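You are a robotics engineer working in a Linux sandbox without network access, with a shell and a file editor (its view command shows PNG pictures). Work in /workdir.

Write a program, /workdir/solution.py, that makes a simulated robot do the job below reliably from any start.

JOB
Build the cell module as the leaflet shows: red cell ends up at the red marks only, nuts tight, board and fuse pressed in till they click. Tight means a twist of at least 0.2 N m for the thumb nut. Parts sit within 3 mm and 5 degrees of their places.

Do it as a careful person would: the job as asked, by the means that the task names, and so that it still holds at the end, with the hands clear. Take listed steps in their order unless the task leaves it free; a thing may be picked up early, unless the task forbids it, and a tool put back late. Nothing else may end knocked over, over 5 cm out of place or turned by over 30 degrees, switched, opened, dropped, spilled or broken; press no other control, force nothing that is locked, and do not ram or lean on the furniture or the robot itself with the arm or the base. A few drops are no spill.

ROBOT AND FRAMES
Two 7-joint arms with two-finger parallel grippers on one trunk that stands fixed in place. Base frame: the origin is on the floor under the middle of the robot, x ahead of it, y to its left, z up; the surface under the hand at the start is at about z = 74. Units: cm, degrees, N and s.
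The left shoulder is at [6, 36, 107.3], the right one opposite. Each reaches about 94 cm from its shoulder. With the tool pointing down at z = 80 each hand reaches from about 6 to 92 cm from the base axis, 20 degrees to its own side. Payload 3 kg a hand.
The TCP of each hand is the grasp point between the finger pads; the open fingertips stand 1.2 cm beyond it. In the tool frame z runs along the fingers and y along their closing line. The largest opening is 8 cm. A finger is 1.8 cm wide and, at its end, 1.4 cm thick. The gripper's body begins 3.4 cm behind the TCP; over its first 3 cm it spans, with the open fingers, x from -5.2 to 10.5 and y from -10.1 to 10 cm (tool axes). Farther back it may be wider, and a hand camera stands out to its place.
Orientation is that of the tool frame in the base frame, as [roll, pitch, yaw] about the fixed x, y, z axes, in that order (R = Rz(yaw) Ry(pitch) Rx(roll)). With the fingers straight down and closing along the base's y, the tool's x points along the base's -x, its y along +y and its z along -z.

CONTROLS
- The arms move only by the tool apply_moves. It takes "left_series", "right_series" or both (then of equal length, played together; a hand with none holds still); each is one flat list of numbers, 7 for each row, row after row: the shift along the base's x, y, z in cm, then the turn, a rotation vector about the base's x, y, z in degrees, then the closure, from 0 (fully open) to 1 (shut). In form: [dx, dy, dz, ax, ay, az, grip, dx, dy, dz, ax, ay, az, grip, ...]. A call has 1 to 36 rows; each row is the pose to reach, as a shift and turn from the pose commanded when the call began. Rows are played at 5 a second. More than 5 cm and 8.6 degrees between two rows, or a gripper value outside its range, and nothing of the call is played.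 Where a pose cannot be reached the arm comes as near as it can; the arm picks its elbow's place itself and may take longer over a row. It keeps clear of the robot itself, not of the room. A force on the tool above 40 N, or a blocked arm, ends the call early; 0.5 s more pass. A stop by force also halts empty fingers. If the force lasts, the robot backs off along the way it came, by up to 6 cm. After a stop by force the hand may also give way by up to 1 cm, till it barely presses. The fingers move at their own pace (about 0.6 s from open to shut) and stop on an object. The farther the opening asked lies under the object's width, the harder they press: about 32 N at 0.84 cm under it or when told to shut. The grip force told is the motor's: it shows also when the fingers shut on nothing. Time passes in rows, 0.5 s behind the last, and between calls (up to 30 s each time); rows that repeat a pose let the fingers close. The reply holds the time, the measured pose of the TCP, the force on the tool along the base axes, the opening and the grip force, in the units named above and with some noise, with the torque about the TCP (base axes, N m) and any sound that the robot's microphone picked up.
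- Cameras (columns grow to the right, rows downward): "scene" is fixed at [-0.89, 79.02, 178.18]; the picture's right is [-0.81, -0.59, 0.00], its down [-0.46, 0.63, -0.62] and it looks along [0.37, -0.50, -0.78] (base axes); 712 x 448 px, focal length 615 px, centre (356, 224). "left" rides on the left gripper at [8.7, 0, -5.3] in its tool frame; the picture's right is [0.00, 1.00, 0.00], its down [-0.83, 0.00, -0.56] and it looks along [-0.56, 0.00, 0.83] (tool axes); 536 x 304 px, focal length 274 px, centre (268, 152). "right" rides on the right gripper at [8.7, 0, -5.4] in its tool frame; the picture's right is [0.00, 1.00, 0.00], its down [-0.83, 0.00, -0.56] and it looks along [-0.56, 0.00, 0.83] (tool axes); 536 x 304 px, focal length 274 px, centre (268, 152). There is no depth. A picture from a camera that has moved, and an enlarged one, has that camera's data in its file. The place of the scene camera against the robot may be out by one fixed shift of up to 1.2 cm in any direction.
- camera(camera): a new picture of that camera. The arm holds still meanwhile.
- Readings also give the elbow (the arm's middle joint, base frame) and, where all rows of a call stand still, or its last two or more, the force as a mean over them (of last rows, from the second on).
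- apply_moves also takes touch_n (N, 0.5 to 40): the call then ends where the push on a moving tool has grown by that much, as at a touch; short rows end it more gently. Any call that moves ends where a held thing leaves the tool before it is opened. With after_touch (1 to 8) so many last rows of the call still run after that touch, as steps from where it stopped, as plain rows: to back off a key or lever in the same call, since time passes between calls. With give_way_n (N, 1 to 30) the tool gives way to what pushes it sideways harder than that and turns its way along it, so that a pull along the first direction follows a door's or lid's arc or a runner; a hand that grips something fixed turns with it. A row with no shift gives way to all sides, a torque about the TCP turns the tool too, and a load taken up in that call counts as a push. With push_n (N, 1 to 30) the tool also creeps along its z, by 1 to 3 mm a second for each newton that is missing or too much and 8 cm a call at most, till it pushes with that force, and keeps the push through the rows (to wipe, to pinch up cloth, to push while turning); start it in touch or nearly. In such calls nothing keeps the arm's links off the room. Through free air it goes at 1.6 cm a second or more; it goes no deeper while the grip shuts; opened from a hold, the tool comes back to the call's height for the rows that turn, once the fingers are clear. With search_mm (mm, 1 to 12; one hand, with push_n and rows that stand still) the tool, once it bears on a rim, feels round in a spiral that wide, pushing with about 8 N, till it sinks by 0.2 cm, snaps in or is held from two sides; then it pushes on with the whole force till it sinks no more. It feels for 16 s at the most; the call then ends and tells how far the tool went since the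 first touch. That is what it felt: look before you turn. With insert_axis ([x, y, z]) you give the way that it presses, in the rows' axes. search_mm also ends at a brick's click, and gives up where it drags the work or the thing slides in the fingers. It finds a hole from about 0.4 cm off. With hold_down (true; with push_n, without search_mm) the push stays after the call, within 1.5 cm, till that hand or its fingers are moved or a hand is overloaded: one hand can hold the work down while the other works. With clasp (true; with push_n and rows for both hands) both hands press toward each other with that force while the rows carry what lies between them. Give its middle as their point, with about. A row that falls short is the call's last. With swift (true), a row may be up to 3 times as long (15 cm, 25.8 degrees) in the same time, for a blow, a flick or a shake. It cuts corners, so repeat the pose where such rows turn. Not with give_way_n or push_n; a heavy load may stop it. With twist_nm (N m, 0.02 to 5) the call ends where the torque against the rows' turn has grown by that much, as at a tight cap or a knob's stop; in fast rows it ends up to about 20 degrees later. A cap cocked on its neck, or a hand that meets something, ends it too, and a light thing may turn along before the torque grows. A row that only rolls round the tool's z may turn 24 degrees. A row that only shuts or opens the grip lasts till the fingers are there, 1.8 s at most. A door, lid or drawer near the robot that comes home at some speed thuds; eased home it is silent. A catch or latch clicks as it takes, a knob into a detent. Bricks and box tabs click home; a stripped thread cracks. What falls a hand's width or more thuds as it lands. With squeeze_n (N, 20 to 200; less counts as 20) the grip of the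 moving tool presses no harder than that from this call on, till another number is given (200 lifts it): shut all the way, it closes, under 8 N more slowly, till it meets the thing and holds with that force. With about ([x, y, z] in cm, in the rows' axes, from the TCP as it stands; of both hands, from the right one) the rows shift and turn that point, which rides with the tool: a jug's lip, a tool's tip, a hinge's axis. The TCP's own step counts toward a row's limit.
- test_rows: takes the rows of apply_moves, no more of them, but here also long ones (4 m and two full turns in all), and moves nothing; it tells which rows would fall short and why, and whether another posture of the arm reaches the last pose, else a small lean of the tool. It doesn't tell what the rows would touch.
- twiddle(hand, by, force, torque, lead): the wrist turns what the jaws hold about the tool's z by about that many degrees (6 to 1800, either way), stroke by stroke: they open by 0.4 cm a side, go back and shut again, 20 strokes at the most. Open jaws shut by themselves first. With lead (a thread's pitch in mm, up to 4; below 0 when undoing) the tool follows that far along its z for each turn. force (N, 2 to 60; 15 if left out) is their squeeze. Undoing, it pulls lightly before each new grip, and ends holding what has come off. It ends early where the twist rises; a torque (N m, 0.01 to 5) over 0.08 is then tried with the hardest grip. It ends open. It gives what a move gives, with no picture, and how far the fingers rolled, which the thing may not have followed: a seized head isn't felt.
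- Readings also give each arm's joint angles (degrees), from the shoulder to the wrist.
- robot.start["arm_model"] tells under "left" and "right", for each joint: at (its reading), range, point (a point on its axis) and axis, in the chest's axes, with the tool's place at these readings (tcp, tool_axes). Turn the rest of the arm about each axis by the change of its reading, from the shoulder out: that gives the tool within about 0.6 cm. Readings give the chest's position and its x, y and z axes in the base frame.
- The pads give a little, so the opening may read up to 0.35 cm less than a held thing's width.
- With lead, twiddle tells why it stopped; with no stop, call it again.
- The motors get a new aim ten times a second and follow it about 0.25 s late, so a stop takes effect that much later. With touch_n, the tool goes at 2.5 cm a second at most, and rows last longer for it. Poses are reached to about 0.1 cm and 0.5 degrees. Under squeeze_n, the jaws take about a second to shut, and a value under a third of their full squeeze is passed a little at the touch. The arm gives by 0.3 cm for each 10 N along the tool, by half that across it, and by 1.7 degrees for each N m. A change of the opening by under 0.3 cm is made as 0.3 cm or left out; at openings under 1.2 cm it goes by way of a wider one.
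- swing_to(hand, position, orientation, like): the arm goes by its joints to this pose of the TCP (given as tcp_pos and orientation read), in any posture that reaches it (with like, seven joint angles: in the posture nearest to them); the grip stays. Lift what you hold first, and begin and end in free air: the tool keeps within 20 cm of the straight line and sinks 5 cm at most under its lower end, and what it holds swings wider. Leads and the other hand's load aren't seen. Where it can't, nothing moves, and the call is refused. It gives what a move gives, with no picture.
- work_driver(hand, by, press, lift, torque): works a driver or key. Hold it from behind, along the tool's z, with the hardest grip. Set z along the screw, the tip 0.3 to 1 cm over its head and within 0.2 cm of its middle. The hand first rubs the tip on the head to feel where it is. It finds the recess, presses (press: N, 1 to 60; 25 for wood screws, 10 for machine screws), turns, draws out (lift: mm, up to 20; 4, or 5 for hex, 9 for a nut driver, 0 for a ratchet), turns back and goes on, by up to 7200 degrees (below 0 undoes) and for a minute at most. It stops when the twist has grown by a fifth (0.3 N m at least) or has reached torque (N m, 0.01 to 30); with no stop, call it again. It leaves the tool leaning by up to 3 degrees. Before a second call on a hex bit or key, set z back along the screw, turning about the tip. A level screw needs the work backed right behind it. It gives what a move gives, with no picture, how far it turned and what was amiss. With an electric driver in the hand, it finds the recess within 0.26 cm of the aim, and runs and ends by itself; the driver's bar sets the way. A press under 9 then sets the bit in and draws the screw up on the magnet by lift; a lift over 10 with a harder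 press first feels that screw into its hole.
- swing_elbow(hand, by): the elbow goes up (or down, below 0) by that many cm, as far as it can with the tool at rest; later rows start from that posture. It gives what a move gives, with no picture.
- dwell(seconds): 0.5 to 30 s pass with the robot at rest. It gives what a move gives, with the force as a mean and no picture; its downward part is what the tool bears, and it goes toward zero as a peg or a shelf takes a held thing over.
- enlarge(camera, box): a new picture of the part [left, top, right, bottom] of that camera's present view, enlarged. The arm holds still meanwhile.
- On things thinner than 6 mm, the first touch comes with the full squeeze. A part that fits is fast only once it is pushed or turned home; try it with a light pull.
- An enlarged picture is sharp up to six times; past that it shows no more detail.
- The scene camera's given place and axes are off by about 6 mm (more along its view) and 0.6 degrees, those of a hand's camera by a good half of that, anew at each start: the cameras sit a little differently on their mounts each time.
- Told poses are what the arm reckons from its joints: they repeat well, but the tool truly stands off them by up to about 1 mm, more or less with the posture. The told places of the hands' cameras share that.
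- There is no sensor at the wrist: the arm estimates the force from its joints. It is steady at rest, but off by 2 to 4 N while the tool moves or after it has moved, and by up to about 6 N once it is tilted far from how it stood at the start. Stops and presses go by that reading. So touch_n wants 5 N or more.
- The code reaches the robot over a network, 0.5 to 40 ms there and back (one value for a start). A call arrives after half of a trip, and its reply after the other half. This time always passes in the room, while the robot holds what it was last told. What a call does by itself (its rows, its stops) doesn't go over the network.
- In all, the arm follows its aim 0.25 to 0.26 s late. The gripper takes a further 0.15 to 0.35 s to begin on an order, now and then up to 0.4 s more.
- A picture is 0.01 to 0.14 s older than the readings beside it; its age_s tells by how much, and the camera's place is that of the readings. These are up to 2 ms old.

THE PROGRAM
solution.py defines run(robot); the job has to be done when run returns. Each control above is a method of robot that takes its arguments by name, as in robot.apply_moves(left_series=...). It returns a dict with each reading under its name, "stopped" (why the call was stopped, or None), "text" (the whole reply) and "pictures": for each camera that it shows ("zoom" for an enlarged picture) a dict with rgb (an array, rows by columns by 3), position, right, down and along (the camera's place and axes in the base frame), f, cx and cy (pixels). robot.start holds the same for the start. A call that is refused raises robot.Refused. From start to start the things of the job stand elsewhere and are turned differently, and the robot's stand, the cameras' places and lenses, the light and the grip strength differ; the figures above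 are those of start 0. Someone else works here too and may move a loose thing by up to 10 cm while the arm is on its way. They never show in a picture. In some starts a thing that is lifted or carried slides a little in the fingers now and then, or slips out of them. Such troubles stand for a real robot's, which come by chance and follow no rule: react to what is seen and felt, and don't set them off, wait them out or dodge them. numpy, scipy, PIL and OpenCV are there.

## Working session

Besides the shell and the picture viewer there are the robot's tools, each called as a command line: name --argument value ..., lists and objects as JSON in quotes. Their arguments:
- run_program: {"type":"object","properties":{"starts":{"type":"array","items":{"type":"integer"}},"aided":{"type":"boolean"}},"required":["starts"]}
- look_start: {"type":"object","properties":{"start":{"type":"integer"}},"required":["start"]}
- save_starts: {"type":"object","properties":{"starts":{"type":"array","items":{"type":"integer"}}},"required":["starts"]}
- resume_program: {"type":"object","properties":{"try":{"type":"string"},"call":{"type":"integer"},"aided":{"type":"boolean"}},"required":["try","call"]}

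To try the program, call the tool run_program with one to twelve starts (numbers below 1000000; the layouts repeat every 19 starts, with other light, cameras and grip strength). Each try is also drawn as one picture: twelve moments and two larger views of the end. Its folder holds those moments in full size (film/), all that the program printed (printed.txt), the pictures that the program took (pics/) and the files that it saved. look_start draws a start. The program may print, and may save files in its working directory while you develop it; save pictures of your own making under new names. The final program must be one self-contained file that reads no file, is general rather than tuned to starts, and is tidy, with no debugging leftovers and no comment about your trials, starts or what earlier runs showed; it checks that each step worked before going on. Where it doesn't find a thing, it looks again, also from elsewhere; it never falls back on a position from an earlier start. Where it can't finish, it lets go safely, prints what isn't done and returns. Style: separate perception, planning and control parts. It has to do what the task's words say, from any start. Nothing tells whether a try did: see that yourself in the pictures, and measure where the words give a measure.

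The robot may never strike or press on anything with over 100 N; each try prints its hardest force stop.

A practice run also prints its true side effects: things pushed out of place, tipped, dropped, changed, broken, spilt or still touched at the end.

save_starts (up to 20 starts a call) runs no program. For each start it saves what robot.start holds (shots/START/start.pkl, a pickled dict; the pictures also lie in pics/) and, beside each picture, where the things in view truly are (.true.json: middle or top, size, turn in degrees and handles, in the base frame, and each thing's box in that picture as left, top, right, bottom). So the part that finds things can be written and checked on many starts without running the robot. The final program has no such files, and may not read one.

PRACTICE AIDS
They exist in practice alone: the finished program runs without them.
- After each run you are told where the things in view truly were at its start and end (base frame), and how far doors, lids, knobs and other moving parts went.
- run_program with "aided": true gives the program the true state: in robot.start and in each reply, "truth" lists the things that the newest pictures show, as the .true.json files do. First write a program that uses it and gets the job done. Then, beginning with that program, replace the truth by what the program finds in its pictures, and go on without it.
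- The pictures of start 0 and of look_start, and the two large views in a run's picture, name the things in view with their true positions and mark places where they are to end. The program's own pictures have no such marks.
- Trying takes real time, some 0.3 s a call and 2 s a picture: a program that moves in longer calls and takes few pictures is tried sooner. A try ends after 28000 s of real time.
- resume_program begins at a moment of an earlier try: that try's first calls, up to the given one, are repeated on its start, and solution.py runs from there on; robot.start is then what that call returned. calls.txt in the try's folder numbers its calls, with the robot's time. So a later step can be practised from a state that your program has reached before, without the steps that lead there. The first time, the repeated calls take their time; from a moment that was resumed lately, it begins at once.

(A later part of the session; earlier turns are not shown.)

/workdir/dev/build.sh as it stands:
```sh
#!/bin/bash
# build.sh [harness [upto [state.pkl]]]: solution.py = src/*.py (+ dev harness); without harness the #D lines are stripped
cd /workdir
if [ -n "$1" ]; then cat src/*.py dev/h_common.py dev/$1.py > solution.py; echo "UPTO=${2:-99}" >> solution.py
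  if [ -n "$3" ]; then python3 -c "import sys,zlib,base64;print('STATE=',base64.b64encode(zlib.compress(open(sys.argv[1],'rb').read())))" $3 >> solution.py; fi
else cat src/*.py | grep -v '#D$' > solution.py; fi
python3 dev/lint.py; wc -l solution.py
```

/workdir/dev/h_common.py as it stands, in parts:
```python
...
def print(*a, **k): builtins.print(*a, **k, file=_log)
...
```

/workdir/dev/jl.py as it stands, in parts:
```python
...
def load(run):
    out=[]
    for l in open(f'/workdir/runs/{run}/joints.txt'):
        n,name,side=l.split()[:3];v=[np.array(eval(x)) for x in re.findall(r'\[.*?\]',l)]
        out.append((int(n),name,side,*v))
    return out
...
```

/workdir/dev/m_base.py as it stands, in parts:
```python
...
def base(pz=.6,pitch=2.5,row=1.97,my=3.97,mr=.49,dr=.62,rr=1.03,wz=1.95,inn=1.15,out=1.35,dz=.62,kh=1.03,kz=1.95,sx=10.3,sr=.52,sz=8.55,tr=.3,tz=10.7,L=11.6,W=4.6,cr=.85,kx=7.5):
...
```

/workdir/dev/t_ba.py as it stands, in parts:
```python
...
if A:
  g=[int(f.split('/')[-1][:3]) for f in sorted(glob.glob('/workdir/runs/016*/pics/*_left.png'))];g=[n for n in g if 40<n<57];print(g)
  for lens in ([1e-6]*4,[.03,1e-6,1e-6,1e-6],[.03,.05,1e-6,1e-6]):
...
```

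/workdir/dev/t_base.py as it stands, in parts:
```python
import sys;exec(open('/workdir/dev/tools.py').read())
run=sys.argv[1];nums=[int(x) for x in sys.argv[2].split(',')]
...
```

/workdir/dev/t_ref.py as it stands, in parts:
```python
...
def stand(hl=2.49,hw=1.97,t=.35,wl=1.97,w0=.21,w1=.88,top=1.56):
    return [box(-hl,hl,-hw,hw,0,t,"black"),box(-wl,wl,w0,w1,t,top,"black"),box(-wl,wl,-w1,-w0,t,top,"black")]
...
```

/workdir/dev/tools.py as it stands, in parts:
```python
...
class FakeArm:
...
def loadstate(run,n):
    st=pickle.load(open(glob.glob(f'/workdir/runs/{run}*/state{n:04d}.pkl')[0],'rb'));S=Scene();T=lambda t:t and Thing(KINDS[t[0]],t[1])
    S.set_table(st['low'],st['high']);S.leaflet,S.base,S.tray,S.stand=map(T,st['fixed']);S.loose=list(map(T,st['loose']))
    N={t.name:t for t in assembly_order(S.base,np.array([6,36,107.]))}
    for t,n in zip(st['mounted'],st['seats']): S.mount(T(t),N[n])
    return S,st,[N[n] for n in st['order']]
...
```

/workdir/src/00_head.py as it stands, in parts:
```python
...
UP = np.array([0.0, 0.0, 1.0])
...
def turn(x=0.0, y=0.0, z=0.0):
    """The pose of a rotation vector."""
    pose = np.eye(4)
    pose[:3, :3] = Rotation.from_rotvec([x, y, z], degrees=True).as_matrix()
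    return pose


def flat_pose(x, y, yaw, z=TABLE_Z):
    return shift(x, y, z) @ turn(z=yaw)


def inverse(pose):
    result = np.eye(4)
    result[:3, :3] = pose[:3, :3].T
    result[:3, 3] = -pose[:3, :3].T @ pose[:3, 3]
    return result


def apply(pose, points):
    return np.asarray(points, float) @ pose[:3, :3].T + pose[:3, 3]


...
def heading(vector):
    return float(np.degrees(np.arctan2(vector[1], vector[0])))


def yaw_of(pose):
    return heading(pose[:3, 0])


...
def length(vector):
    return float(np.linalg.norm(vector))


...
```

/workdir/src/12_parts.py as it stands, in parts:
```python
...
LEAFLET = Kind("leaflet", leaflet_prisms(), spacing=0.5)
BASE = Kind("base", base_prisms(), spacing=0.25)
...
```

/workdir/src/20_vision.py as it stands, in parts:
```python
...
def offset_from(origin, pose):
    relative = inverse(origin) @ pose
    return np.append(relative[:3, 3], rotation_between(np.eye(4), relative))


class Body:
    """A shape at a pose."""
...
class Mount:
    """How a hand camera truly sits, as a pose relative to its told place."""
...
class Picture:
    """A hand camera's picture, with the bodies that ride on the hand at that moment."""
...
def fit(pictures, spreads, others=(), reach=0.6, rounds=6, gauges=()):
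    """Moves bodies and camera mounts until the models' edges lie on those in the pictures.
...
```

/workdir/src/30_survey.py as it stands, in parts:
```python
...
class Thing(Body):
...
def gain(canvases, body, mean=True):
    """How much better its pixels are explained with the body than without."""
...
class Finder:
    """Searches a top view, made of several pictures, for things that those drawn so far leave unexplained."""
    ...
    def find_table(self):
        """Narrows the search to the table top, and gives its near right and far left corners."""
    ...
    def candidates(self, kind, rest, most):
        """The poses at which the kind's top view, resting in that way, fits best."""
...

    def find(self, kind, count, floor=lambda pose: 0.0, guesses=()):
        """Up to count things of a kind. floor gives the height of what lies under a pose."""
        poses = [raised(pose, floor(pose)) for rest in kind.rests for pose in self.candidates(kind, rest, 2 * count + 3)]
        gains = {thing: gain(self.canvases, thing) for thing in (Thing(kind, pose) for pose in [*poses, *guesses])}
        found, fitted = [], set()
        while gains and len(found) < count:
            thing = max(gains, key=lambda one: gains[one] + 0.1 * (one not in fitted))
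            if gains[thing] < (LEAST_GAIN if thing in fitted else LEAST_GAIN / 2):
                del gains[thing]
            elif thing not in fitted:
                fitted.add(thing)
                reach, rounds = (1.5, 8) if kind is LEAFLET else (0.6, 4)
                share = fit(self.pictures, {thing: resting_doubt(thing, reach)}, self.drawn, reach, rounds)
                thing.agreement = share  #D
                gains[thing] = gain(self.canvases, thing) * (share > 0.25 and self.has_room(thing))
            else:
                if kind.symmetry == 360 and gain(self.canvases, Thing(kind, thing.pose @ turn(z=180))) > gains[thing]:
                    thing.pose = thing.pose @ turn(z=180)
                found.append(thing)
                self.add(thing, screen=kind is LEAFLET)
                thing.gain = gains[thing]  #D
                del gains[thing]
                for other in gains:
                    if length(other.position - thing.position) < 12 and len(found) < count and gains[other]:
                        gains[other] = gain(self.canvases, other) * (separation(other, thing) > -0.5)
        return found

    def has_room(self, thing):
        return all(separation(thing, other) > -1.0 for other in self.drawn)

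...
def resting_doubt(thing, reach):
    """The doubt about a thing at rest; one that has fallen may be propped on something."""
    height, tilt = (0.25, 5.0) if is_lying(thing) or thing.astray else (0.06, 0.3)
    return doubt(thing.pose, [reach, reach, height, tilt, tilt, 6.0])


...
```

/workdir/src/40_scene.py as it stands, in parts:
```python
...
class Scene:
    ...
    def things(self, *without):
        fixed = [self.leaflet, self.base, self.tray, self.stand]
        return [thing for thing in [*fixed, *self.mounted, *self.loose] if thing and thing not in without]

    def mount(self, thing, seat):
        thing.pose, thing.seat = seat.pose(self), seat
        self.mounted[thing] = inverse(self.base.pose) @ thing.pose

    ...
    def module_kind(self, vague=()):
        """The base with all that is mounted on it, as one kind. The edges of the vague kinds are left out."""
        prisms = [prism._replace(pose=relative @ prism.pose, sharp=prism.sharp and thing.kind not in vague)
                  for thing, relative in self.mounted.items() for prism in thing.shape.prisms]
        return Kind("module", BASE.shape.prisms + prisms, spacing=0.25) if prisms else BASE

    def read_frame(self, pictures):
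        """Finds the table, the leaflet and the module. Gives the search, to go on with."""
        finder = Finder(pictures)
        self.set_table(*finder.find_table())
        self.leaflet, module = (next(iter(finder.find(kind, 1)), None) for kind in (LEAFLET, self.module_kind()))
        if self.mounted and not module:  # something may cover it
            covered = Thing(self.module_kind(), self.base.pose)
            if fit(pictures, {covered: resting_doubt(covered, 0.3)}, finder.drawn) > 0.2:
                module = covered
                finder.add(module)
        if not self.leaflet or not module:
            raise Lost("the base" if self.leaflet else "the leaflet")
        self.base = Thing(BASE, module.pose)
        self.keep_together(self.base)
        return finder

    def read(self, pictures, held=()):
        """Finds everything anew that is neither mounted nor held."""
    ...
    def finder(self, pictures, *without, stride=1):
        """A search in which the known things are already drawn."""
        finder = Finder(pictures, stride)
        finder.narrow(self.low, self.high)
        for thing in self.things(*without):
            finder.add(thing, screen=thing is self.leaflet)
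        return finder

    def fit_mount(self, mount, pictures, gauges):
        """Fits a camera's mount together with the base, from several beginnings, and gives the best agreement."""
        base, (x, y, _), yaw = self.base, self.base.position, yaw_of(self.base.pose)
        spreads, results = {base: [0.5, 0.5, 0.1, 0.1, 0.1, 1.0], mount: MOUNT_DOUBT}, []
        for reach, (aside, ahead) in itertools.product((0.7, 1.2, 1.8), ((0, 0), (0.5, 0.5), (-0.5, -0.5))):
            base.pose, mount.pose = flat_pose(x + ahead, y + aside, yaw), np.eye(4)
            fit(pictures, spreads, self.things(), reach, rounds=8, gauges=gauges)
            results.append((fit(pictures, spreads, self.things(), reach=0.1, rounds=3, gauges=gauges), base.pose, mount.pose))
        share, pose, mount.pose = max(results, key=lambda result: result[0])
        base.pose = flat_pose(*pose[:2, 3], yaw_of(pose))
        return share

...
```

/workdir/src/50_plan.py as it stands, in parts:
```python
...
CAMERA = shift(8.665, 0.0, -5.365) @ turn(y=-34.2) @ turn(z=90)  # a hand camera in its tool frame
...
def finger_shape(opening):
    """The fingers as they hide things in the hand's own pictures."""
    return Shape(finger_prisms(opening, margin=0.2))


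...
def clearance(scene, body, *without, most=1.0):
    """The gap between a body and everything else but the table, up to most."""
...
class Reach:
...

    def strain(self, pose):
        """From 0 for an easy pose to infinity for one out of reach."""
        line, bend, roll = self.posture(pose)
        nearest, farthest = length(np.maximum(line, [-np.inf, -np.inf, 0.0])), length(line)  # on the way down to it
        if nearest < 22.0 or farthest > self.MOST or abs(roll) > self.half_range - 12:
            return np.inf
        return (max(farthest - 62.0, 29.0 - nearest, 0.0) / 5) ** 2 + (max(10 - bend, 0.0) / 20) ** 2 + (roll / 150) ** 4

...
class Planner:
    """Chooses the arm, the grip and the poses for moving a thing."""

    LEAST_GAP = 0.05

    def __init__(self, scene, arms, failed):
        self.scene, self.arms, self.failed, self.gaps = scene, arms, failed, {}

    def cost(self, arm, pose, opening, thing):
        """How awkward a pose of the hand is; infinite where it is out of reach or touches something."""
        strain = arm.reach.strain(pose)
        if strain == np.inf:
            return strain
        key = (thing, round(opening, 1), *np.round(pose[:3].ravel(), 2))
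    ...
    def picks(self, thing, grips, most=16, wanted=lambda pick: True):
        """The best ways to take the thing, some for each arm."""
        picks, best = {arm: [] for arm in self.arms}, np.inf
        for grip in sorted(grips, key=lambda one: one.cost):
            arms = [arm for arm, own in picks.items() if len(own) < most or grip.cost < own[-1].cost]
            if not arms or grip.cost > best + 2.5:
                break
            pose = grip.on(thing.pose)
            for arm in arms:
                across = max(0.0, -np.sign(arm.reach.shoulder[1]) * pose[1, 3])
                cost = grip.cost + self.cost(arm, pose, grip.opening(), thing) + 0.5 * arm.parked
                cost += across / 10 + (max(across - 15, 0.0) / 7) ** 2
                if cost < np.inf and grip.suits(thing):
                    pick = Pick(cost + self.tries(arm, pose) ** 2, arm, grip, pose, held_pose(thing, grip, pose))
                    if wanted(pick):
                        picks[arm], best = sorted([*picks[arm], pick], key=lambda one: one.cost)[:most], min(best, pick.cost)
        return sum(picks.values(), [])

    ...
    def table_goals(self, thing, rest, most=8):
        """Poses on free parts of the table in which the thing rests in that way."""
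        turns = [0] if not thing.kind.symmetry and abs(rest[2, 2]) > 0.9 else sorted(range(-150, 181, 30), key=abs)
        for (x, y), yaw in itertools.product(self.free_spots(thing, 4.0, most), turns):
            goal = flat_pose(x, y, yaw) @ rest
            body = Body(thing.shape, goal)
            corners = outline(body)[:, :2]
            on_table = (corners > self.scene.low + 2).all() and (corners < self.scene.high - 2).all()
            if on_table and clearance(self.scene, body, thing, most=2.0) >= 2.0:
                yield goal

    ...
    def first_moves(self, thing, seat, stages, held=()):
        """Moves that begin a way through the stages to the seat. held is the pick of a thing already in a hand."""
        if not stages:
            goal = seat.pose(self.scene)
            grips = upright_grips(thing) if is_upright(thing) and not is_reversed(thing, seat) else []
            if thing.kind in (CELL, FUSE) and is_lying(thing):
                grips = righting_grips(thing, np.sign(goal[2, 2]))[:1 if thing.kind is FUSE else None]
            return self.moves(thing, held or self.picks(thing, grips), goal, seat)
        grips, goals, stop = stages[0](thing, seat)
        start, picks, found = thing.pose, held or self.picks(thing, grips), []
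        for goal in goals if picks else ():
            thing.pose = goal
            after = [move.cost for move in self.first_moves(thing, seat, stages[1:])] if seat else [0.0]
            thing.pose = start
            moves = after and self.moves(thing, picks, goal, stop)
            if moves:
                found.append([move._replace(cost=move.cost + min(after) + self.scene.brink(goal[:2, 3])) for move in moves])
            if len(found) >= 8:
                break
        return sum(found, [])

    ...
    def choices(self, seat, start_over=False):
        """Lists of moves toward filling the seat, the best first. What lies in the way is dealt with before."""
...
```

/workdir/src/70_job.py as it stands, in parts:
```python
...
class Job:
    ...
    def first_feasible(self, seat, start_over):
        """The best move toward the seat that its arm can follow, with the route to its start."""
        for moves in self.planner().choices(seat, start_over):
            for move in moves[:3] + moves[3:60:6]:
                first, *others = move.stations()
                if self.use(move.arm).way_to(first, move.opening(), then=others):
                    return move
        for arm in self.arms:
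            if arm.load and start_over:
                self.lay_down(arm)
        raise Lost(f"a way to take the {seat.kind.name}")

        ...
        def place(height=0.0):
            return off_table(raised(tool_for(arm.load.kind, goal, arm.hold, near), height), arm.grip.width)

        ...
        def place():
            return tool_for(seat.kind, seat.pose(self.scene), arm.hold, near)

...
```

```bash
cd /workdir; for r in $(ls runs | sed 's/_start.*//' | sort -u | awk '$1>="035"'); do n=$(ls -d runs/${r}_* | wc -l); c=$(cat runs/${r}_*/log.txt runs/${r}_*/printed.txt 2>/dev/null | grep -c "cell, which slipped"); echo -n "$r:$n:$c  "; done; echo; cat dev/sum.sh
cat > dev/t_base2.py <<'E'
import sys;exec(open('/workdir/dev/tools.py').read())
from multiprocessing import Pool
def one(d):
    fs=sorted(glob.glob(d+'/pics/*_left.png')+glob.glob(d+'/pics/*_right.png'));nums=[int(os.path.basename(f)[:3]) for f in fs if len(os.path.basename(f).split('_')[0])==3]
    nums=[n for n in nums if n>0][2:8];run=os.path.basename(d)
    P=[]
    for n in nums:
        f=glob.glob(f'{d}/pics/{n:03d}_*.png')[0];c=json.load(open(f[:-4]+'.json'));c['rgb']=cv2.imread(f)[...,::-1].copy();P.append(Picture(c,Mount()))
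    for p in P: p.riders=[Body(finger_shape(8.),p.told@inverse(CAMERA))]
    F=Finder(P);F.find_table();L=F.find(LEAFLET,1);out=[]
    for pose in F.candidates(BASE,BASE.rests[0],3):
        t=Thing(BASE,pose);sh=fit(P,{t:resting_doubt(t,.6)},F.drawn,.6,4);out.append('%.2f/%.3f'%(sh,gain(F.canvases,t)))
    return run,'leaf %.2f'%L[0].agreement,out
with Pool(os.cpu_count()) as p:
    for r in p.imap(one,sorted(glob.glob('/workdir/runs/07[01]_*')+glob.glob('/workdir/runs/062_*'))): print(*r)
E
nproc; OMP_NUM_THREADS=1 python3 dev/t_base2.py
```

```text
035:1:0  036:12:6  037:1:0  038:1:0  039:1:0  040:1:0  041:1:0  042:1:0  043:1:0  044:1:0  045:1:0  046:1:0  047:12:15  048:8:4  049:1:0  050:1:0  051:1:0  052:1:1  053:1:0  054:1:0  055:1:0  056:1:0  057:1:0  058:1:0  059:1:0  060:1:0  061:8:6  062:8:14  063:1:0  064:1:0  065:1:0  066:1:0  067:1:0  068:1:0  069:1:0  070:12:9  071:12:16  
#!/bin/bash
# sum.sh RUN: the setbacks of each start
cd /workdir; for d in runs/$1_*; do f=$d/log.txt; [ -f $f ] || f=$d/printed.txt; awk -v d=$d '/^== [0-9]/{cur=$0} /Looking again|Could not/{c=cur; sub(/ real.*/,"",c); sub(/call/,"|",c); print d, c, "|", $0}' $f | sed 's/runs\/[0-9]*_start//; s/Looking again for//; s/  */ /g' | cut -c1-150; done | awk -F'|' '{k=$1 $3; if(k==p){n++} else {if(p!="")print q, (n>1?"x"n:""); n=1; p=k; q=$0}} END{print q, (n>1?"x"n:"")}'
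2
062_start41 leaf 0.59 ['0.55/0.532', '0.43/0.492', '0.32/0.248']
062_start48 leaf 0.66 ['0.59/0.536', '0.43/0.501', '0.07/0.226']
062_start49 leaf 0.67 ['0.31/0.421', '0.24/0.401', '0.24/0.316']
062_start50 leaf 0.60 ['0.49/0.549', '0.40/0.519', '0.11/0.175']
062_start51 leaf 0.74 ['0.41/0.522', '0.26/0.486', '0.06/0.240']
062_start52 leaf 0.47 ['0.43/0.469', '0.38/0.444', '0.09/0.203']
062_start53 leaf 0.83 ['0.48/0.579', '0.33/0.540', '0.27/0.291']
062_start54 leaf 0.66 ['0.47/0.517', '0.37/0.487', '0.10/0.178']
070_start55 leaf 0.82 ['0.43/0.437', '0.31/0.438', '0.27/0.228']
070_start56 leaf 0.59 ['0.43/0.459', '0.30/0.438', '0.07/0.217']
070_start57 leaf 0.92 ['0.58/0.551', '0.46/0.522', '0.36/0.273']
070_start58 leaf 0.74 ['0.43/0.462', '0.32/0.429', '0.06/0.249']
070_start59 leaf 0.87 ['0.59/0.564', '0.44/0.521', '0.07/0.209']
070_start60 leaf 0.51 ['0.47/0.507', '0.33/0.473', '0.07/0.219']
070_start61 leaf 0.92 ['0.61/0.573', '0.46/0.540', '0.07/0.237']
070_start62 leaf 0.75 ['0.50/0.566', '0.38/0.538', '0.08/0.252']
070_start63 leaf 0.75 ['0.49/0.482', '0.41/0.448', '0.07/0.252']
070_start64 leaf 0.65 ['0.60/0.553', '0.47/0.521', '0.40/0.260']
070_start65 leaf 0.87 ['0.54/0.539', '0.42/0.495', '0.07/0.211']
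070_start66 leaf 0.78 ['0.66/0.569', '0.51/0.535', '0.42/0.330']
071_start1000 leaf 0.67 ['0.52/0.502', '0.42/0.476', '0.09/0.187']
071_start1001 leaf 0.57 ['0.46/0.526', '0.34/0.495', '0.08/0.227']
071_start1002 leaf 0.75 ['0.61/0.574', '0.48/0.545', '0.07/0.218']
071_start1003 leaf 0.79 ['0.50/0.525', '0.42/0.500', '0.06/0.243']
071_start1004 leaf 0.97 ['0.55/0.608', '0.41/0.575', '0.06/0.212']
071_start1005 leaf 0.76 ['0.52/0.526', '0.40/0.503', '0.08/0.225']
071_start1006 leaf 0.58 ['0.54/0.490', '0.49/0.464', '0.08/0.199']
071_start1007 leaf 0.84 ['0.62/0.581', '0.47/0.548', '0.35/0.291']
071_start1008 leaf 0.56 ['0.26/0.442', '0.20/0.416', '0.19/0.235']
071_start1009 leaf 0.40 ['0.46/0.461', '0.34/0.414', '0.08/0.226']
071_start1010 leaf 0.80 ['0.38/0.496', '0.26/0.471', '0.17/0.233']
071_start1011 leaf 0.88 ['0.46/0.544', '0.35/0.517', '0.07/0.224']
```

```bash
cd /workdir; python3 - <<'E'
import sys;sys.path.insert(0,'/workdir/dev');from ed import *
sub('30','def find(self, kind, count, floor=lambda pose: 0.0, guesses=()):','def find(self, kind, count, floor=lambda pose: 0.0, guesses=(), least_share=0.25):')
sub('30','(share > 0.25 and self.has_room(thing))','(share > least_share and self.has_room(thing))')
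sub('40','''        self.leaflet, module = (next(iter(finder.find(kind, 1)), None) for kind in (LEAFLET, self.module_kind()))
''','''        self.leaflet, module = (next(iter(finder.find(kind, 1, least_share=0.1)), None) for kind in (LEAFLET, self.module_kind()))
''')
sub('40','''        self.base = Thing(BASE, module.pose)
''','''        if self.base and module.pose[:3, 0] @ self.base.pose[:3, 0] < 0:  # the close looks tell its ends apart better
            module.pose = module.pose @ turn(z=180)
        self.base = Thing(BASE, module.pose)
''')
cut('40','        for reach, (aside, ahead) in','        share, pose, mount.pose','''        for reach, aside, spin in itertools.product((0.7, 1.2, 1.8), (0.0, 0.5, -0.5), (0, 180)):
            base.pose, mount.pose = flat_pose(x + aside, y + aside, yaw + spin), np.eye(4)
            fit(pictures, spreads, self.things(), reach, rounds=8, gauges=gauges)
            results.append((fit(pictures, spreads, self.things(), reach=0.1, rounds=3, gauges=gauges), base.pose, mount.pose))
        print("   mounts", np.array([result[0] for result in results]))  #D
''')
E
grep -n -A14 "def fit_mount" src/40_scene.py; dev/build.sh h2
```

```text
133:    def fit_mount(self, mount, pictures, gauges):
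134-        """Fits a camera's mount together with the base, from several beginnings, and gives the best agreement."""
135-        base, (x, y, _), yaw = self.base, self.base.position, yaw_of(self.base.pose)
136-        spreads, results = {base: [0.5, 0.5, 0.1, 0.1, 0.1, 1.0], mount: MOUNT_DOUBT}, []
137-        for reach, aside, spin in itertools.product((0.7, 1.2, 1.8), (0.0, 0.5, -0.5), (0, 180)):
138-            base.pose, mount.pose = flat_pose(x + aside, y + aside, yaw + spin), np.eye(4)
139-            fit(pictures, spreads, self.things(), reach, rounds=8, gauges=gauges)
140-            results.append((fit(pictures, spreads, self.things(), reach=0.1, rounds=3, gauges=gauges), base.pose, mount.pose))
141-        print("   mounts", np.array([result[0] for result in results]))  #D
142-        share, pose, mount.pose = max(results, key=lambda result: result[0])
143-        base.pose = flat_pose(*pose[:2, 3], yaw_of(pose))
144-        return share
145-
146-    def fit_held(self, picture, load, tool, widely):
147-        """Fits a thing between the fingers of the tool, and gives the agreement. To search widely is to try what
UNDEFINED PRE in run 2575
2595 solution.py
```

run_program --starts '[1008,1009,1010,1000]' --aided true

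```text
start 1008: the program ran to its end; ended at 1744 s after 1011 calls; force stops 0; side effects: none; picture: runs/072_start1008/film.png
truly, at the start (base frame, cm): battery base middle [54.0, 0.0, 79.4], turned 91.0 degrees; battery cell middle [57.5, 29.0, 77.9], turned 90.0 degrees; battery cell middle [47.5, 25.0, 77.9], turned 137.0 degrees; battery cell middle [62.5, 25.0, 77.9], turned -176.0 degrees; battery cell middle [52.5, 29.0, 77.9], turned -129.0 degrees; battery cell middle [59.1, 43.3, 77.5], turned -158.0 degrees; battery cell middle [57.5, 21.0, 77.9], turned -35.0 degrees; battery cell middle [52.5, 21.0, 77.9], turned 12.0 degrees; battery cell middle [53.5, 43.3, 77.5], turned -65.0 degrees; battery cell middle [47.5, 21.0, 77.9], turned 106.0 degrees; battery cell middle [75.6, 25.3, 77.5], turned 111.0 degrees; battery cell middle [52.5, 25.0, 77.9], turned -160.0 degrees; battery cell middle [39.1, 20.3, 77.5], turned 106.0 degrees; battery cell middle [57.5, 33.0, 77.9], turned -66.0 degrees; long contact strip middle [42.2, -10.5, 74.7], turned -109.0 degrees; short contact strip middle [48.1, -30.3, 74.7], turned 67.0 degrees
truly, at the end (base frame, cm): battery base middle [53.8, 0.0, 79.4], turned 91.0 degrees; battery cell middle [51.9, -0.1, 78.2], turned -158.0 degrees; battery cell middle [51.8, 2.4, 78.2], turned 157.0 degrees; battery cell middle [51.7, 4.9, 78.2], turned -70.0 degrees; battery cell middle [55.9, -7.4, 78.2], turned -16.0 degrees; battery cell middle [52.0, -7.5, 78.2], turned -139.0 degrees; battery cell middle [52.0, -2.6, 78.2], turned 83.0 degrees; battery cell middle [55.9, -5.0, 78.2], turned 171.0 degrees; battery cell middle [55.5, 7.5, 78.2], turned 108.0 degrees; battery cell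 middle [52.0, -5.0, 78.2], turned -109.0 degrees; long contact strip middle [55.7, 0.0, 81.9], turned 91.0 degrees; short contact strip middle [51.9, -1.3, 81.8], turned 91.0 degrees; clamp bar middle [53.7, -0.1, 83.6], turned 91.0 degrees; thumb nut middle [53.6, 10.2, 84.1], turned 65.0 degrees; thumb nut middle [54.0, -10.2, 84.2], turned -109.0 degrees; protection board middle [53.8, -2.1, 84.4], turned 91.0 degrees
END call 1011 real 982 recoveries 4 []

start 1009: the program ran to its end; ended at 1544 s after 924 calls; force stops 0; side effects: none; picture: runs/072_start1009/film.png
truly, at the start (base frame, cm): battery base middle [51.4, -8.0, 79.4], turned -101.0 degrees; battery cell middle [41.4, 29.4, 77.5], turned -93.0 degrees; battery cell middle [42.5, 15.0, 77.9], turned 137.0 degrees; battery cell middle [64.1, 13.7, 75.0], turned -93.0 degrees; battery cell middle [47.5, 19.0, 77.9], turned -129.0 degrees; battery cell middle [36.0, 18.7, 77.5], turned -23.0 degrees; battery cell middle [52.5, 11.0, 77.9], turned -35.0 degrees; battery cell middle [47.5, 11.0, 77.9], turned 12.0 degrees; battery cell middle [69.0, 15.5, 77.5], turned 140.0 degrees; battery cell middle [42.5, 11.0, 77.9], turned 106.0 degrees; battery cell middle [63.9, 19.1, 77.5], turned -60.0 degrees; battery cell middle [47.5, 15.0, 77.9], turned -160.0 degrees; battery cell middle [42.5, 19.0, 77.9], turned -113.0 degrees; battery cell middle [52.5, 23.0, 77.9], turned -66.0 degrees; long contact strip middle [38.8, -32.7, 74.7], turned 76.0 degrees; short contact strip middle [45.7, -37.0, 74.7], turned 91.0 degrees
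truly, at the end (base frame, cm): battery base middle [51.3, -8.1, 79.4], turned -101.0 degrees; battery cell middle [49.4, -7.7, 78.2], turned 127.0 degrees; battery cell middle [54.7, -1.1, 78.2], turned -89.0 degrees; battery cell middle [50.8, -0.4, 78.2], turned -35.0 degrees; battery cell middle [50.3, -2.9, 78.2], turned -46.0 degrees; battery cell middle [49.0, -10.2, 78.2], turned 0.0 degrees; battery cell middle [48.4, -12.6, 78.2], turned 95.0 degrees; battery cell middle [49.9, -5.2, 78.2], turned -86.0 degrees; battery cell middle [54.2, -3.6, 78.2], turned -172.0 degrees; battery cell middle [47.9, -15.0, 78.2], turned -139.0 degrees; long contact strip middle [49.4, -7.7, 81.8], turned -101.0 degrees; short contact strip middle [53.4, -7.2, 81.8], turned 79.0 degrees; clamp bar middle [51.3, -8.0, 83.6], turned -101.0 degrees; thumb nut middle [49.3, -18.1, 84.1], turned 58.0 degrees; thumb nut middle [53.3, 1.9, 84.1], turned 82.0 degrees; protection board middle [51.7, -6.1, 84.4], turned -101.0 degrees
END call 924 real 858 recoveries 2 []

start 1010: the program ran to its end; ended at 3352 s after 2033 calls; force stops 0; side effects: none; picture: runs/072_start1010/film.png
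truly, at the start (base frame, cm): battery base middle [50.6, -13.8, 79.4], turned 83.0 degrees; battery cell middle [47.5, 14.0, 77.9], turned 90.0 degrees; battery cell middle [37.5, 10.0, 77.9], turned 137.0 degrees; battery cell middle [59.9, 12.2, 75.0], turned 92.0 degrees; battery cell middle [42.5, 14.0, 77.9], turned -129.0 degrees; battery cell middle [31.2, 19.1, 77.5], turned -4.0 degrees; battery cell middle [47.5, 6.0, 77.9], turned -35.0 degrees; battery cell middle [42.5, 6.0, 77.9], turned 12.0 degrees; battery cell middle [42.5, 27.0, 77.5], turned -7.0 degrees; battery cell middle [37.5, 6.0, 77.9], turned 106.0 degrees; battery cell middle [51.1, 1.1, 77.5], turned -9.0 degrees; battery cell middle [42.5, 10.0, 77.9], turned -160.0 degrees; battery cell middle [37.5, 14.0, 77.9], turned -113.0 degrees; battery cell middle [47.5, 18.0, 77.9], turned -66.0 degrees; long contact strip middle [34.6, -24.9, 74.7], turned -122.0 degrees; short contact strip middle [33.6, -44.4, 74.7], turned -105.0 degrees
truly, at the end (base frame, cm): battery base middle [50.5, -13.9, 79.4], turned 83.0 degrees; battery cell middle [52.1, -16.7, 78.2], turned 68.0 degrees; battery cell middle [52.4, -14.2, 78.2], turned 130.0 degrees; battery cell middle [48.8, -11.2, 78.2], turned 55.0 degrees; battery cell middle [47.9, -18.6, 78.2], turned -151.0 degrees; battery cell middle [48.3, -16.1, 78.2], turned -42.0 degrees; battery cell middle [53.1, -9.3, 78.2], turned -42.0 degrees; battery cell middle [51.5, -21.6, 78.2], turned 5.0 degrees; battery cell middle [53.4, -6.8, 78.2], turned -45.0 degrees; battery cell middle [51.8, -19.1, 78.2], turned 98.0 degrees; battery cell middle [47.6, -21.1, 78.2], turned 13.0 degrees; battery cell middle [49.2, -8.8, 78.2], turned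 -168.0 degrees; battery cell middle [52.7, -11.8, 78.2], turned -121.0 degrees; battery cell middle [48.5, -13.7, 78.2], turned -89.0 degrees; long contact strip middle [52.4, -14.2, 81.9], turned 83.0 degrees; short contact strip middle [48.4, -14.9, 81.8], turned -98.0 degrees
END call 2033 real 1921 recoveries 1 ['fuse']

start 1000: the program ran to its end; ended at 1662 s after 955 calls; force stops 0; side effects: none; picture: runs/072_start1000/film.png
truly, at the start (base frame, cm): battery base middle [64.8, -13.6, 79.4], turned -95.0 degrees; battery cell middle [63.3, 14.4, 77.9], turned 87.0 degrees; battery cell middle [53.1, 10.9, 77.9], turned 134.0 degrees; battery cell middle [68.1, 10.2, 77.9], turned -179.0 degrees; battery cell middle [58.3, 14.6, 77.9], turned -132.0 degrees; battery cell middle [52.6, 26.7, 77.5], turned -144.0 degrees; battery cell middle [62.9, 6.4, 77.9], turned -38.0 degrees; battery cell middle [57.9, 6.6, 77.9], turned 9.0 degrees; battery cell middle [73.0, 26.4, 77.5], turned -113.0 degrees; battery cell middle [53.0, 6.9, 77.9], turned 103.0 degrees; battery cell middle [69.8, 0.1, 75.5], turned -150.0 degrees; battery cell middle [58.1, 10.6, 77.9], turned -163.0 degrees; battery cell middle [48.3, 19.5, 77.5], turned -33.0 degrees; battery cell middle [63.5, 18.4, 77.9], turned -69.0 degrees; long contact strip middle [45.2, -42.6, 74.7], turned -81.0 degrees; short contact strip middle [46.3, -24.8, 74.7], turned 134.0 degrees
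truly, at the end (base frame, cm): battery base middle [64.9, -13.6, 79.4], turned -94.0 degrees; battery cell middle [63.1, -10.9, 78.2], turned 69.0 degrees; battery cell middle [66.4, -18.7, 78.2], turned 100.0 degrees; battery cell middle [63.4, -6.0, 78.2], turned 162.0 degrees; battery cell middle [66.8, -13.8, 78.2], turned -151.0 degrees; battery cell middle [66.6, -16.2, 78.2], turned -175.0 degrees; battery cell middle [62.6, -18.4, 78.2], turned -56.0 degrees; battery cell middle [62.5, -20.9, 78.2], turned -11.0 degrees; battery cell middle [67.0, -11.2, 78.2], turned -148.0 degrees; battery cell middle [63.3, -8.5, 78.2], turned 99.0 degrees; battery cell middle [67.3, -6.3, 78.2], turned -95.0 degrees; battery cell middle [62.9, -13.4, 78.2], turned 178.0 degrees; battery cell middle [62.8, -15.9, 78.2], turned -55.0 degrees; battery cell middle [67.1, -8.8, 78.2], turned -88.0 degrees; long contact strip middle [63.0, -13.5, 81.9], turned -94.0 degrees; short contact strip middle [66.9, -12.5, 81.8], turned 86.0 degrees
END call 955 real 1112 recoveries 3 []
```

```bash
cd /workdir; grep -h "mounts\|calibrated" runs/072_*/log.txt | cut -c1-220; dev/sum.sh 072; awk '/^== 19/{c++} c>=1 && c<=4' runs/072_start1010/log.txt | cut -c1-200 | head -60
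```

```text
  [1]  [2]  [3]  [4]  [5]  [6]  [7]  [8]  [9]  [10]  [11]  [12]  [13]  [14]  [15]  [16]  [17]  [18]  [19]  [20]  [21]  [22]  [23]  [24]  [25]  [26]  [27]  [28]  [29]  [30]  [31]  [32]  [33]  [34]  [35]  [36]   mounts [0.
calibrated right 3 0.94 [0.95 0.96 0.94] [ 0.23  0.06  0.26 -0.38 -0.12  0.22] [ 64.76 -13.56  74.  ] [-94.57   0.  ]
  [37]  [38]  [39]  [40]  [41]  [42]  [43]  [44]  [45]  [46]  [47]  [48]  [49]  [50]  [51]  [52]  [53]  [54]  [55]  [56]  [57]  [58]  [59]  [60]  [61]  [62]  [63]  [64]  [65]  [66]  [67]  [68]  [69]  [70]  [71]  [72]   m
calibrated left 3 0.89 [0.93 0.94 0.94] [ 0.25 -0.21  0.49  0.41 -0.19 -0.24] [ 64.8  -13.51  74.  ] [-94.6   0. ]
  [1]  [2]  [3]  [4]  [5]  [6]  [7]  [8]  [9]  [10]  [11]  [12]  [13]  [14]  [15]  [16]  [17]  [18]  [19]  [20]  [21]  [22]  [23]  [24]  [25]  [26]  [27]  [28]  [29]  [30]  [31]  [32]  [33]  [34]  [35]  [36]   mounts [0.
calibrated right 3 0.89 [0.95 0.96 0.83] [-0.18 -0.34 -0.84 -0.11  0.16  0.39] [53.94 -0.05 74.  ] [91.  0.]
  [37]  [38]  [39]  [40]  [41]  [42]  [43]  [44]  [45]  [46]  [47]  [48]  [49]  [50]  [51]  [52]  [53]  [54]  [55]  [56]  [57]  [58]  [59]  [60]  [61]  [62]  [63]  [64]  [65]  [66]  [67]  [68]  [69]  [70]  [71]  [72]   m
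calibrated left 3 0.92 [0.95 0.95 0.95] [-0.32 -0.23 -0.36  0.4  -0.09 -0.16] [53.97 -0.02 74.  ] [91.15  0.  ]
  [1]  [2]  [3]  [4]  [5]  [6]  [7]  [8]  [9]  [10]  [11]  [12]  [13]  [14]  [15]  [16]  [17]  [18]  [19]  [20]  [21]  [22]  [23]  [24]  [25]  [26]  [27]  [28]  [29]  [30]  [31]  [32]  [33]  [34]  [35]  [36]   mounts [0.
calibrated right 3 0.95 [0.94 0.95 0.96] [-0.05  0.1   0.23  0.07 -0.02  0.25] [51.34 -8.08 74.  ] [-101.12    0.  ]
  [37]  [38]  [39]  [40]  [41]  [42]  [43]  [44]  [45]  [46]  [47]  [48]  [49]  [50]  [51]  [52]  [53]  [54]  [55]  [56]  [57]  [58]  [59]  [60]  [61]  [62]  [63]  [64]  [65]  [66]  [67]  [68]  [69]  [70]  [71]  [72]   m
calibrated left 3 0.96 [0.93 0.94 0.94] [ 0.09 -0.26 -0.03  0.29  0.13  0.04] [51.35 -8.01 74.  ] [-101.17    0.  ]
  [1]  [2]  [3]  [4]  [5]  [6]  [7]  [8]  [9]  [10]  [11]  [12]  [13]  [14]  [15]  [16]  [17]  [18]  [19]  [20]  [21]  [22]  [23]  [24]  [25]  [26]  [27]  [28]  [29]  [30]  [31]  [32]  [33]  [34]  [35]  [36]   mounts [0.
calibrated right 3 0.93 [0.92 0.91 0.83] [ 0.3  -0.1  -0.83 -0.04 -0.02  0.61] [ 50.64 -13.86  74.  ] [83.03  0.  ]
  [37]  [38]  [39]  [40]  [41]  [42]  [43]  [44]  [45]  [46]  [47]  [48]  [49]  [50]  [51]  [52]  [53]  [54]  [55]  [56]  [57]  [58]  [59]  [60]  [61]  [62]  [63]  [64]  [65]  [66]  [67]  [68]  [69]  [70]  [71]  [72]   m
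calibrated left 3 0.95 [0.83 0.95 0.9 ] [ 0.19  0.04 -0.03 -0.22 -0.03 -0.23] [ 50.6  -13.84  74.  ] [83.04  0.  ]
1000 == 0 cell 7 of the long row | 52 | the cell, which slipped out of the fingers. 
1000 == 12 cell 1 of the short row | 443 | the cell, which slipped out of the fingers. 
1000 == 15 clamp bar | 566 | the room round the clamp bar. 
1008 == 5 cell 6 of the long row | 176 | the cell, which slipped out of the fingers. 
1008 == 6 cell 7 of the long row | 236 | the cell, which slipped out of the fingers. 
1008 == 14 orange strip | 574 | strange 2.2 a thing that was moved. 
1008 == 19 fuse | 910 | the fuse, which slipped out of the fingers. 
1009 == 6 cell 1 of the long row | 201 | the cell, which slipped out of the fingers. 
1009 == 17 second nut | 639 | the nut, which slipped out of the fingers. 
1010 == 13 blue strip | 422 | the room round the short strip. 
== 19  fuse call 792 real 818
  strange 0.0  [171]  look fuse 3 share 0.80 [-0.05  0.02 -0.  ] [ 51.39 -38.98  74.46] 91 [0.24]
  gripped right 2.83 [0.  0.  0.5] 0 [  2.9 -90.   -0.    0.   -0.    0.    0.    0.5] [ 0.01  0.01 -0.  ]
  [172]  hold 0.65 [ 0.   -0.    0.04] [-0.03 -0.52 -0.02]
  strange 0.0   call 815 apply_moves STOP stopped in row 9 (right hand): touch | sound None
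  put down True -0.0018696511005487082
== 19  fuse call 817 real 833
   call 821 test: left hand would fall short: row 14, 15, 19, 20 (row 14: the arm would meet the other arm; short by 4.7 cm and 10.0 degrees; another posture of the arm reaches the last pose)
   call 822 test: left hand would fall short: row 14, 15, 16, 17, 18, 19, 20 (row 14: the arm would meet the other arm; short by 6.5 cm and 14.0 degrees; another posture of the arm reaches the last po
   call 823 test: left hand would fall short: row 13, 14, 15, 16, 17, 19, 20 (row 13: the arm would meet the other arm; short by 1.5 cm and 3.0 degrees; another posture of the arm reaches the last pos
  strange 0.0  [173]  look fuse 3 share 0.95 [-0.02 -0.05  0.03] [ 37.98 -32.05  74.46] 92 [0.25]
  gripped right 2.83 [0. 0. 1.] 0 [ 2.9 90.  16.5  0.  -0.   0.   0.   1. ] [-0.03  0.02 -0.01]
  [174]  hold 1.00 [-0.05  0.01  0.07] [ 0.06  2.17 -0.07]
  strange 0.0  put down False -0.013102183432636139
== 19  fuse call 849 real 864
   call 852 test: left hand would fall short: row 14, 15, 19, 20 (row 14: the arm would meet the other arm; short by 4.7 cm and 10.0 degrees; another posture of the arm reaches the last pose)
   call 853 test: left hand would fall short: row 14, 15, 16, 17, 18, 19, 20 (row 14: the arm would meet the other arm; short by 6.5 cm and 14.0 degrees; another posture of the arm reaches the last po
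   call 854 test: left hand would fall short: row 13, 14, 15, 16, 17, 19, 20 (row 13: the arm would meet the other arm; short by 1.5 cm and 3.0 degrees; another posture of the arm reaches the last pos
  strange 0.0  [175]  look fuse 3 share 0.94 [-0.07 -0.05  0.  ] [ 37.93 -32.05  74.43] 91 [0.25]
  gripped right 2.83 [0. 0. 1.] 0 [ 2.9 90.  16.5  0.  -0.   0.   0.   1. ] [-0.02  0.    0.  ]
  [176]  hold 0.80 [-0.03 -0.    0.03] [-0.08  0.88  0.06]
  strange 0.0  put down False -0.03332278593512683
== 19  fuse call 879 real 894
   call 882 test: left hand would fall short: row 14, 15, 19, 20 (row 14: the arm would meet the other arm; short by 4.7 cm and 10.0 degrees; another posture of the arm reaches the last pose)
   call 883 test: left hand would fall short: row 14, 15, 16, 17, 18, 19, 20 (row 14: the arm would meet the other arm; short by 6.5 cm and 14.0 degrees; another posture of the arm reaches the last po
   call 884 test: left hand would fall short: row 13, 14, 15, 16, 17, 19, 20 (row 13: the arm would meet the other arm; short by 1.5 cm and 3.0 degrees; another posture of the arm reaches the last pos
  strange 0.0  [177]  look fuse 3 share 0.96 [-0.04 -0.    0.03] [ 37.96 -32.    74.46] 92 [0.25]
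  gripped right 2.83 [0. 0. 1.] 0 [ 2.9 90.  16.5  0.  -0.   0.   0.   1. ] [-0.01  0.03 -0.02]
  [178]  hold 1.00 [-0.03  0.01  0.07] [ 0.22  2.16 -0.16]
  strange 0.0  put down False -0.018580678256824967
```

```bash
cd /workdir; grep -h "mounts" runs/072_*/log.txt | sed 's/.*mounts//' | head -4; cat > /tmp/t.py <<'E'
exec(open('/workdir/dev/tools.py').read())
arms=[FakeArm('left'),FakeArm('right')];arms[0].parked=True
for n in (792,849):
    S,st,seats=loadstate('072_start1010',n);P=Planner(S,arms,[]);seat=seats[19]
    print('seat',seat.pose(S)[:3,3],'stand',S.stand.position,yaw_of(S.stand.pose),'fuse',S.loose[0].position,heading(S.loose[0].pose[:3,2]))
    for k,ms in enumerate(itertools.islice(P.choices(seat),4)):
        print('list',k,len(ms))
        for m in ms[:3]:
            w=lambda p:apply(p,-20.7*UP)
            print('  ',m.arm.side,'%.1f'%m.cost,m.pick[:3,3],'wrist',w(m.pick),'->',m.place[:3,3],'wrist',w(m.place),m.seat and m.seat.name)
E
python3 /tmp/t.py; cat runs/0[4-7]*/log.txt | grep "test:" | sed 's/.*(row [0-9]*: //; s/;.*//' | sort | uniq -c
```

```text
 [0.94 0.77 0.94 0.77 0.1  0.1  0.94 0.77 0.94 0.77 0.24 0.13 0.94 0.77 0.94 0.77 0.94 0.77]
 [0.89 0.71 0.89 0.7  0.88 0.7  0.89 0.71 0.89 0.7  0.89 0.7  0.89 0.7  0.88 0.71 0.89 0.71]
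 [0.89 0.71 0.18 0.1  0.89 0.71 0.89 0.71 0.89 0.1  0.89 0.71 0.89 0.71 0.89 0.19 0.89 0.71]
 [0.92 0.75 0.92 0.75 0.91 0.34 0.92 0.75 0.92 0.75 0.91 0.75 0.92 0.75 0.91 0.75 0.92 0.76]
seat [51.146 -8.412 84.673] stand [ 55.084 -49.055  74.035] -0.05107706882671616 fuse [ 51.442 -39.002  74.459] 58.770872309916385
list 0 128
   right 14.0 [ 51.706 -38.566  75.32 ] wrist [ 51.706 -38.566  96.02 ] -> [ 37.498 -31.989  75.328] wrist [ 37.693 -31.993  96.028] None
   right 14.0 [ 51.742 -38.506  75.32 ] wrist [ 51.742 -38.506  96.02 ] -> [ 37.428 -31.988  75.328] wrist [ 37.623 -31.992  96.028] None
   right 14.0 [ 51.779 -38.447  75.32 ] wrist [ 51.779 -38.447  96.02 ] -> [ 37.358 -31.986  75.328] wrist [ 37.553 -31.99   96.028] None
list 1 128
   right 2.9 [ 51.96  -38.147  75.32 ] wrist [ 51.96  -38.147  96.02 ] -> [ 46.992 -40.021  75.328] wrist [ 46.797 -40.017  96.028] None
   right 2.9 [ 51.996 -38.087  75.32 ] wrist [ 51.996 -38.087  96.02 ] -> [ 47.062 -40.023  75.328] wrist [ 46.867 -40.019  96.028] None
   right 2.9 [ 51.924 -38.207  75.32 ] wrist [ 51.924 -38.207  96.02 ] -> [ 46.922 -40.02   75.328] wrist [ 46.727 -40.016  96.028] None
list 2 4
      1 joint 6, 7 at its end (1 is at the shoulder)
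      2 joint 7 at its end (1 is at the shoulder)
    225 the arm would meet the other armTraceback (most recent call last):
  File "/tmp/t.py", line 10, in <module>
    print('  ',m.arm.side,'%.1f'%m.cost,m.pick[:3,3],'wrist',w(m.pick),'->',m.place[:3,3],'wrist',w(m.place),m.seat and m.seat.name)
                                                                                                             ^^^^^^
AttributeError: 'Shove' object has no attribute 'seat'
```

```bash
cd /workdir; cat > /tmp/t.py <<'E'
import glob,re,numpy as np
from scipy.spatial.transform import Rotation as R
rows=[]
for f in sorted(glob.glob('runs/0[4-7]*/joints.txt')):
    best={'left':(-99,),'right':(-99,)}
    for l in open(f):
        sd=l.split()[2];L=re.findall(r'\[([^\]]*)\]',l)
        if len(L)<4: continue
        p=np.array(eval(L[2]));o=eval(L[3]);w=p-20.7*R.from_euler('xyz',o,degrees=True).as_matrix()[:,2];s=-1 if sd=='left' else 1
        if max(s*p[1],s*w[1])>best[sd][0]: best[sd]=(max(s*p[1],s*w[1]),p.round(),w.round())
    for sd in best:
        if best[sd][0]>24: rows.append((best[sd],sd,f.split('/')[1]))
for r in sorted(rows,key=lambda r:-r[0][0])[:25]: print(*r[0][1:],r[1],r[2])
E
python3 /tmp/t.py; grep -c "meet the other" runs/0[4-7]*/log.txt | grep -v ":0"
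```

```text
[ 41. -38.  81.] [ 41. -24.  96.] left 070_start55
[ 37. -33.  89.] [ 27. -37. 107.] left 061_start41
[ 43. -29.  89.] [ 35. -36. 107.] left 070_start65
[ 51. -27.  89.] [ 42. -34. 107.] left 047_start20
[ 39. -33.  77.] [ 25. -25.  90.] left 070_start60
[ 38. -32.  87.] [ 38. -32. 108.] left 062_start41
[30. 32. 87.] [ 30.  32. 108.] right 070_start57
[30. 31. 87.] [ 30.  32. 108.] right 047_start19
[30. 31. 87.] [ 30.  31. 108.] right 048_start38
[ 47. -23.  89.] [ 39. -30. 107.] left 070_start58
[ 47. -23.  89.] [ 39. -30. 107.] left 048_start39
[ 46. -25.  88.] [ 29. -30.  99.] left 048_start21
[ 46. -25.  81.] [ 29. -30.  91.] left 072_start1009
[ 47. -23.  89.] [ 39. -30. 107.] left 072_start1008
[ 46. -25.  80.] [ 29. -29.  90.] left 048_start40
[ 47. -25.  80.] [ 29. -29.  90.] left 070_start59
[53. 27. 87.] [ 53.  27. 108.] right 072_start1000
[53. 27. 87.] [ 53.  27. 108.] right 048_start31
[53. 27. 82.] [ 53.  27. 103.] right 062_start50
[53. 27. 81.] [ 53.  27. 102.] right 047_start31
[ 53. -21.  79.] [ 36. -26.  89.] left 052_start11
[53. 25. 83.] [ 53.  25. 103.] right 048_start35
[ 41. -25.  88.] [ 41. -25. 109.] left 050_start21
[ 50. -25.  76.] [ 50. -25.  97.] left 061_start43
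runs/048_start38/log.txt:78
runs/061_start41/log.txt:24
runs/062_start41/log.txt:6
runs/072_start1010/log.txt:117
```

```bash
cd /workdir; python3 - <<'E'
import sys;sys.path.insert(0,'/workdir/dev');from ed import *
sub('50','''    def strain(self, pose):
''','''    def across(self, pose):
        """How far the hand is over on the other arm's side."""
        return max(0.0, -np.sign(self.shoulder[1]) * pose[1, 3])

    def strain(self, pose):
''')
sub('50','''                across = max(0.0, -np.sign(arm.reach.shoulder[1]) * pose[1, 3])
''','''                across = arm.reach.across(pose)
''')
sub('50','''    LEAST_GAP = 0.05
''','''    LEAST_GAP = 0.05
    MOST_ACROSS = 26.0  # a later move is not counted on if its hand would come that near the other arm
''')
sub('50','''            after = [move.cost for move in self.first_moves(thing, seat, stages[1:])] if seat else [0.0]
''','''            after = [move.cost for move in self.first_moves(thing, seat, stages[1:])
                     if move.arm.reach.across(move.pick) < self.MOST_ACROSS] if seat else [0.0]
''')
sub('50','''            if on_table and clearance(self.scene, body, thing, most=2.0) >= 2.0:
''','''            elsewhere = length(offset_from(thing.pose, goal) / [1, 1, 1, 8, 8, 8]) > 2.0
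            if on_table and elsewhere and clearance(self.scene, body, thing, most=2.0) >= 2.0:
''')
sub('70','''                    return move
''','''                    return move
                self.failed.append(move)
''')
E
sed -i 's/itertools.islice(P.choices(seat),4)/itertools.islice(P.choices(seat),1)/' /tmp/t.py; cat > /tmp/t.py <<'E'
exec(open('/workdir/dev/tools.py').read())
arms=[FakeArm('left'),FakeArm('right')];arms[0].parked=True
for n in (792,849):
    S,st,seats=loadstate('072_start1010',n);P=Planner(S,arms,[]);seat=seats[19]
    for k,ms in enumerate(itertools.islice(P.choices(seat),1)):
        print('list',k,len(ms))
        for m in ms[:2]: print('  ',m.arm.side,'%.1f'%m.cost,m.pick[:3,3],'->',m.place[:3,3],m.seat and m.seat.name)
E
python3 /tmp/t.py; dev/res.sh runs/072_start1010 792; cat dev/res.sh
```

```text
list 0 61
   right 7.1 [ 52.069 -37.968  75.32 ] -> [ 34.798 -19.974  75.328] None
   right 7.1 [ 52.033 -38.028  75.32 ] -> [ 34.868 -19.976  75.328] None
list 0 1
   left 10.7 [ 36.2   -31.961  75.581] -> [51.293 -7.266 86.47 ] fuse
2603 solution.py
#!/bin/bash
# res.sh RUNDIR N [more seats] [harness]: build for resume_program
cd /workdir; f=runs/$1/state$(printf %04d $2).pkl
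k=$(python3 -c "import pickle;print(len(pickle.load(open('$f','rb'))['mounted']))")
dev/build.sh ${4:-h2} $((k+${3:-1})) $f | grep -v "UNDEFINED PRE"Traceback (most recent call last):
  File "<string>", line 1, in <module>
    import pickle;print(len(pickle.load(open('runs/runs/072_start1010/state0792.pkl','rb'))['mounted']))
                                        ~~~~^^^^^^^^^^^^^^^^^^^^^^^^^^^^^^^^^^^^^^^^^^^^^^
FileNotFoundError: [Errno 2] No such file or directory: 'runs/runs/072_start1010/state0792.pkl'
Traceback (most recent call last):
  File "<string>", line 1, in <module>
    import sys,zlib,base64;print('STATE=',base64.b64encode(zlib.compress(open(sys.argv[1],'rb').read())))
                                                                         ~~~~^^^^^^^^^^^^^^^^^^
FileNotFoundError: [Errno 2] No such file or directory: 'runs/runs/072_start1010/state0792.pkl'
```

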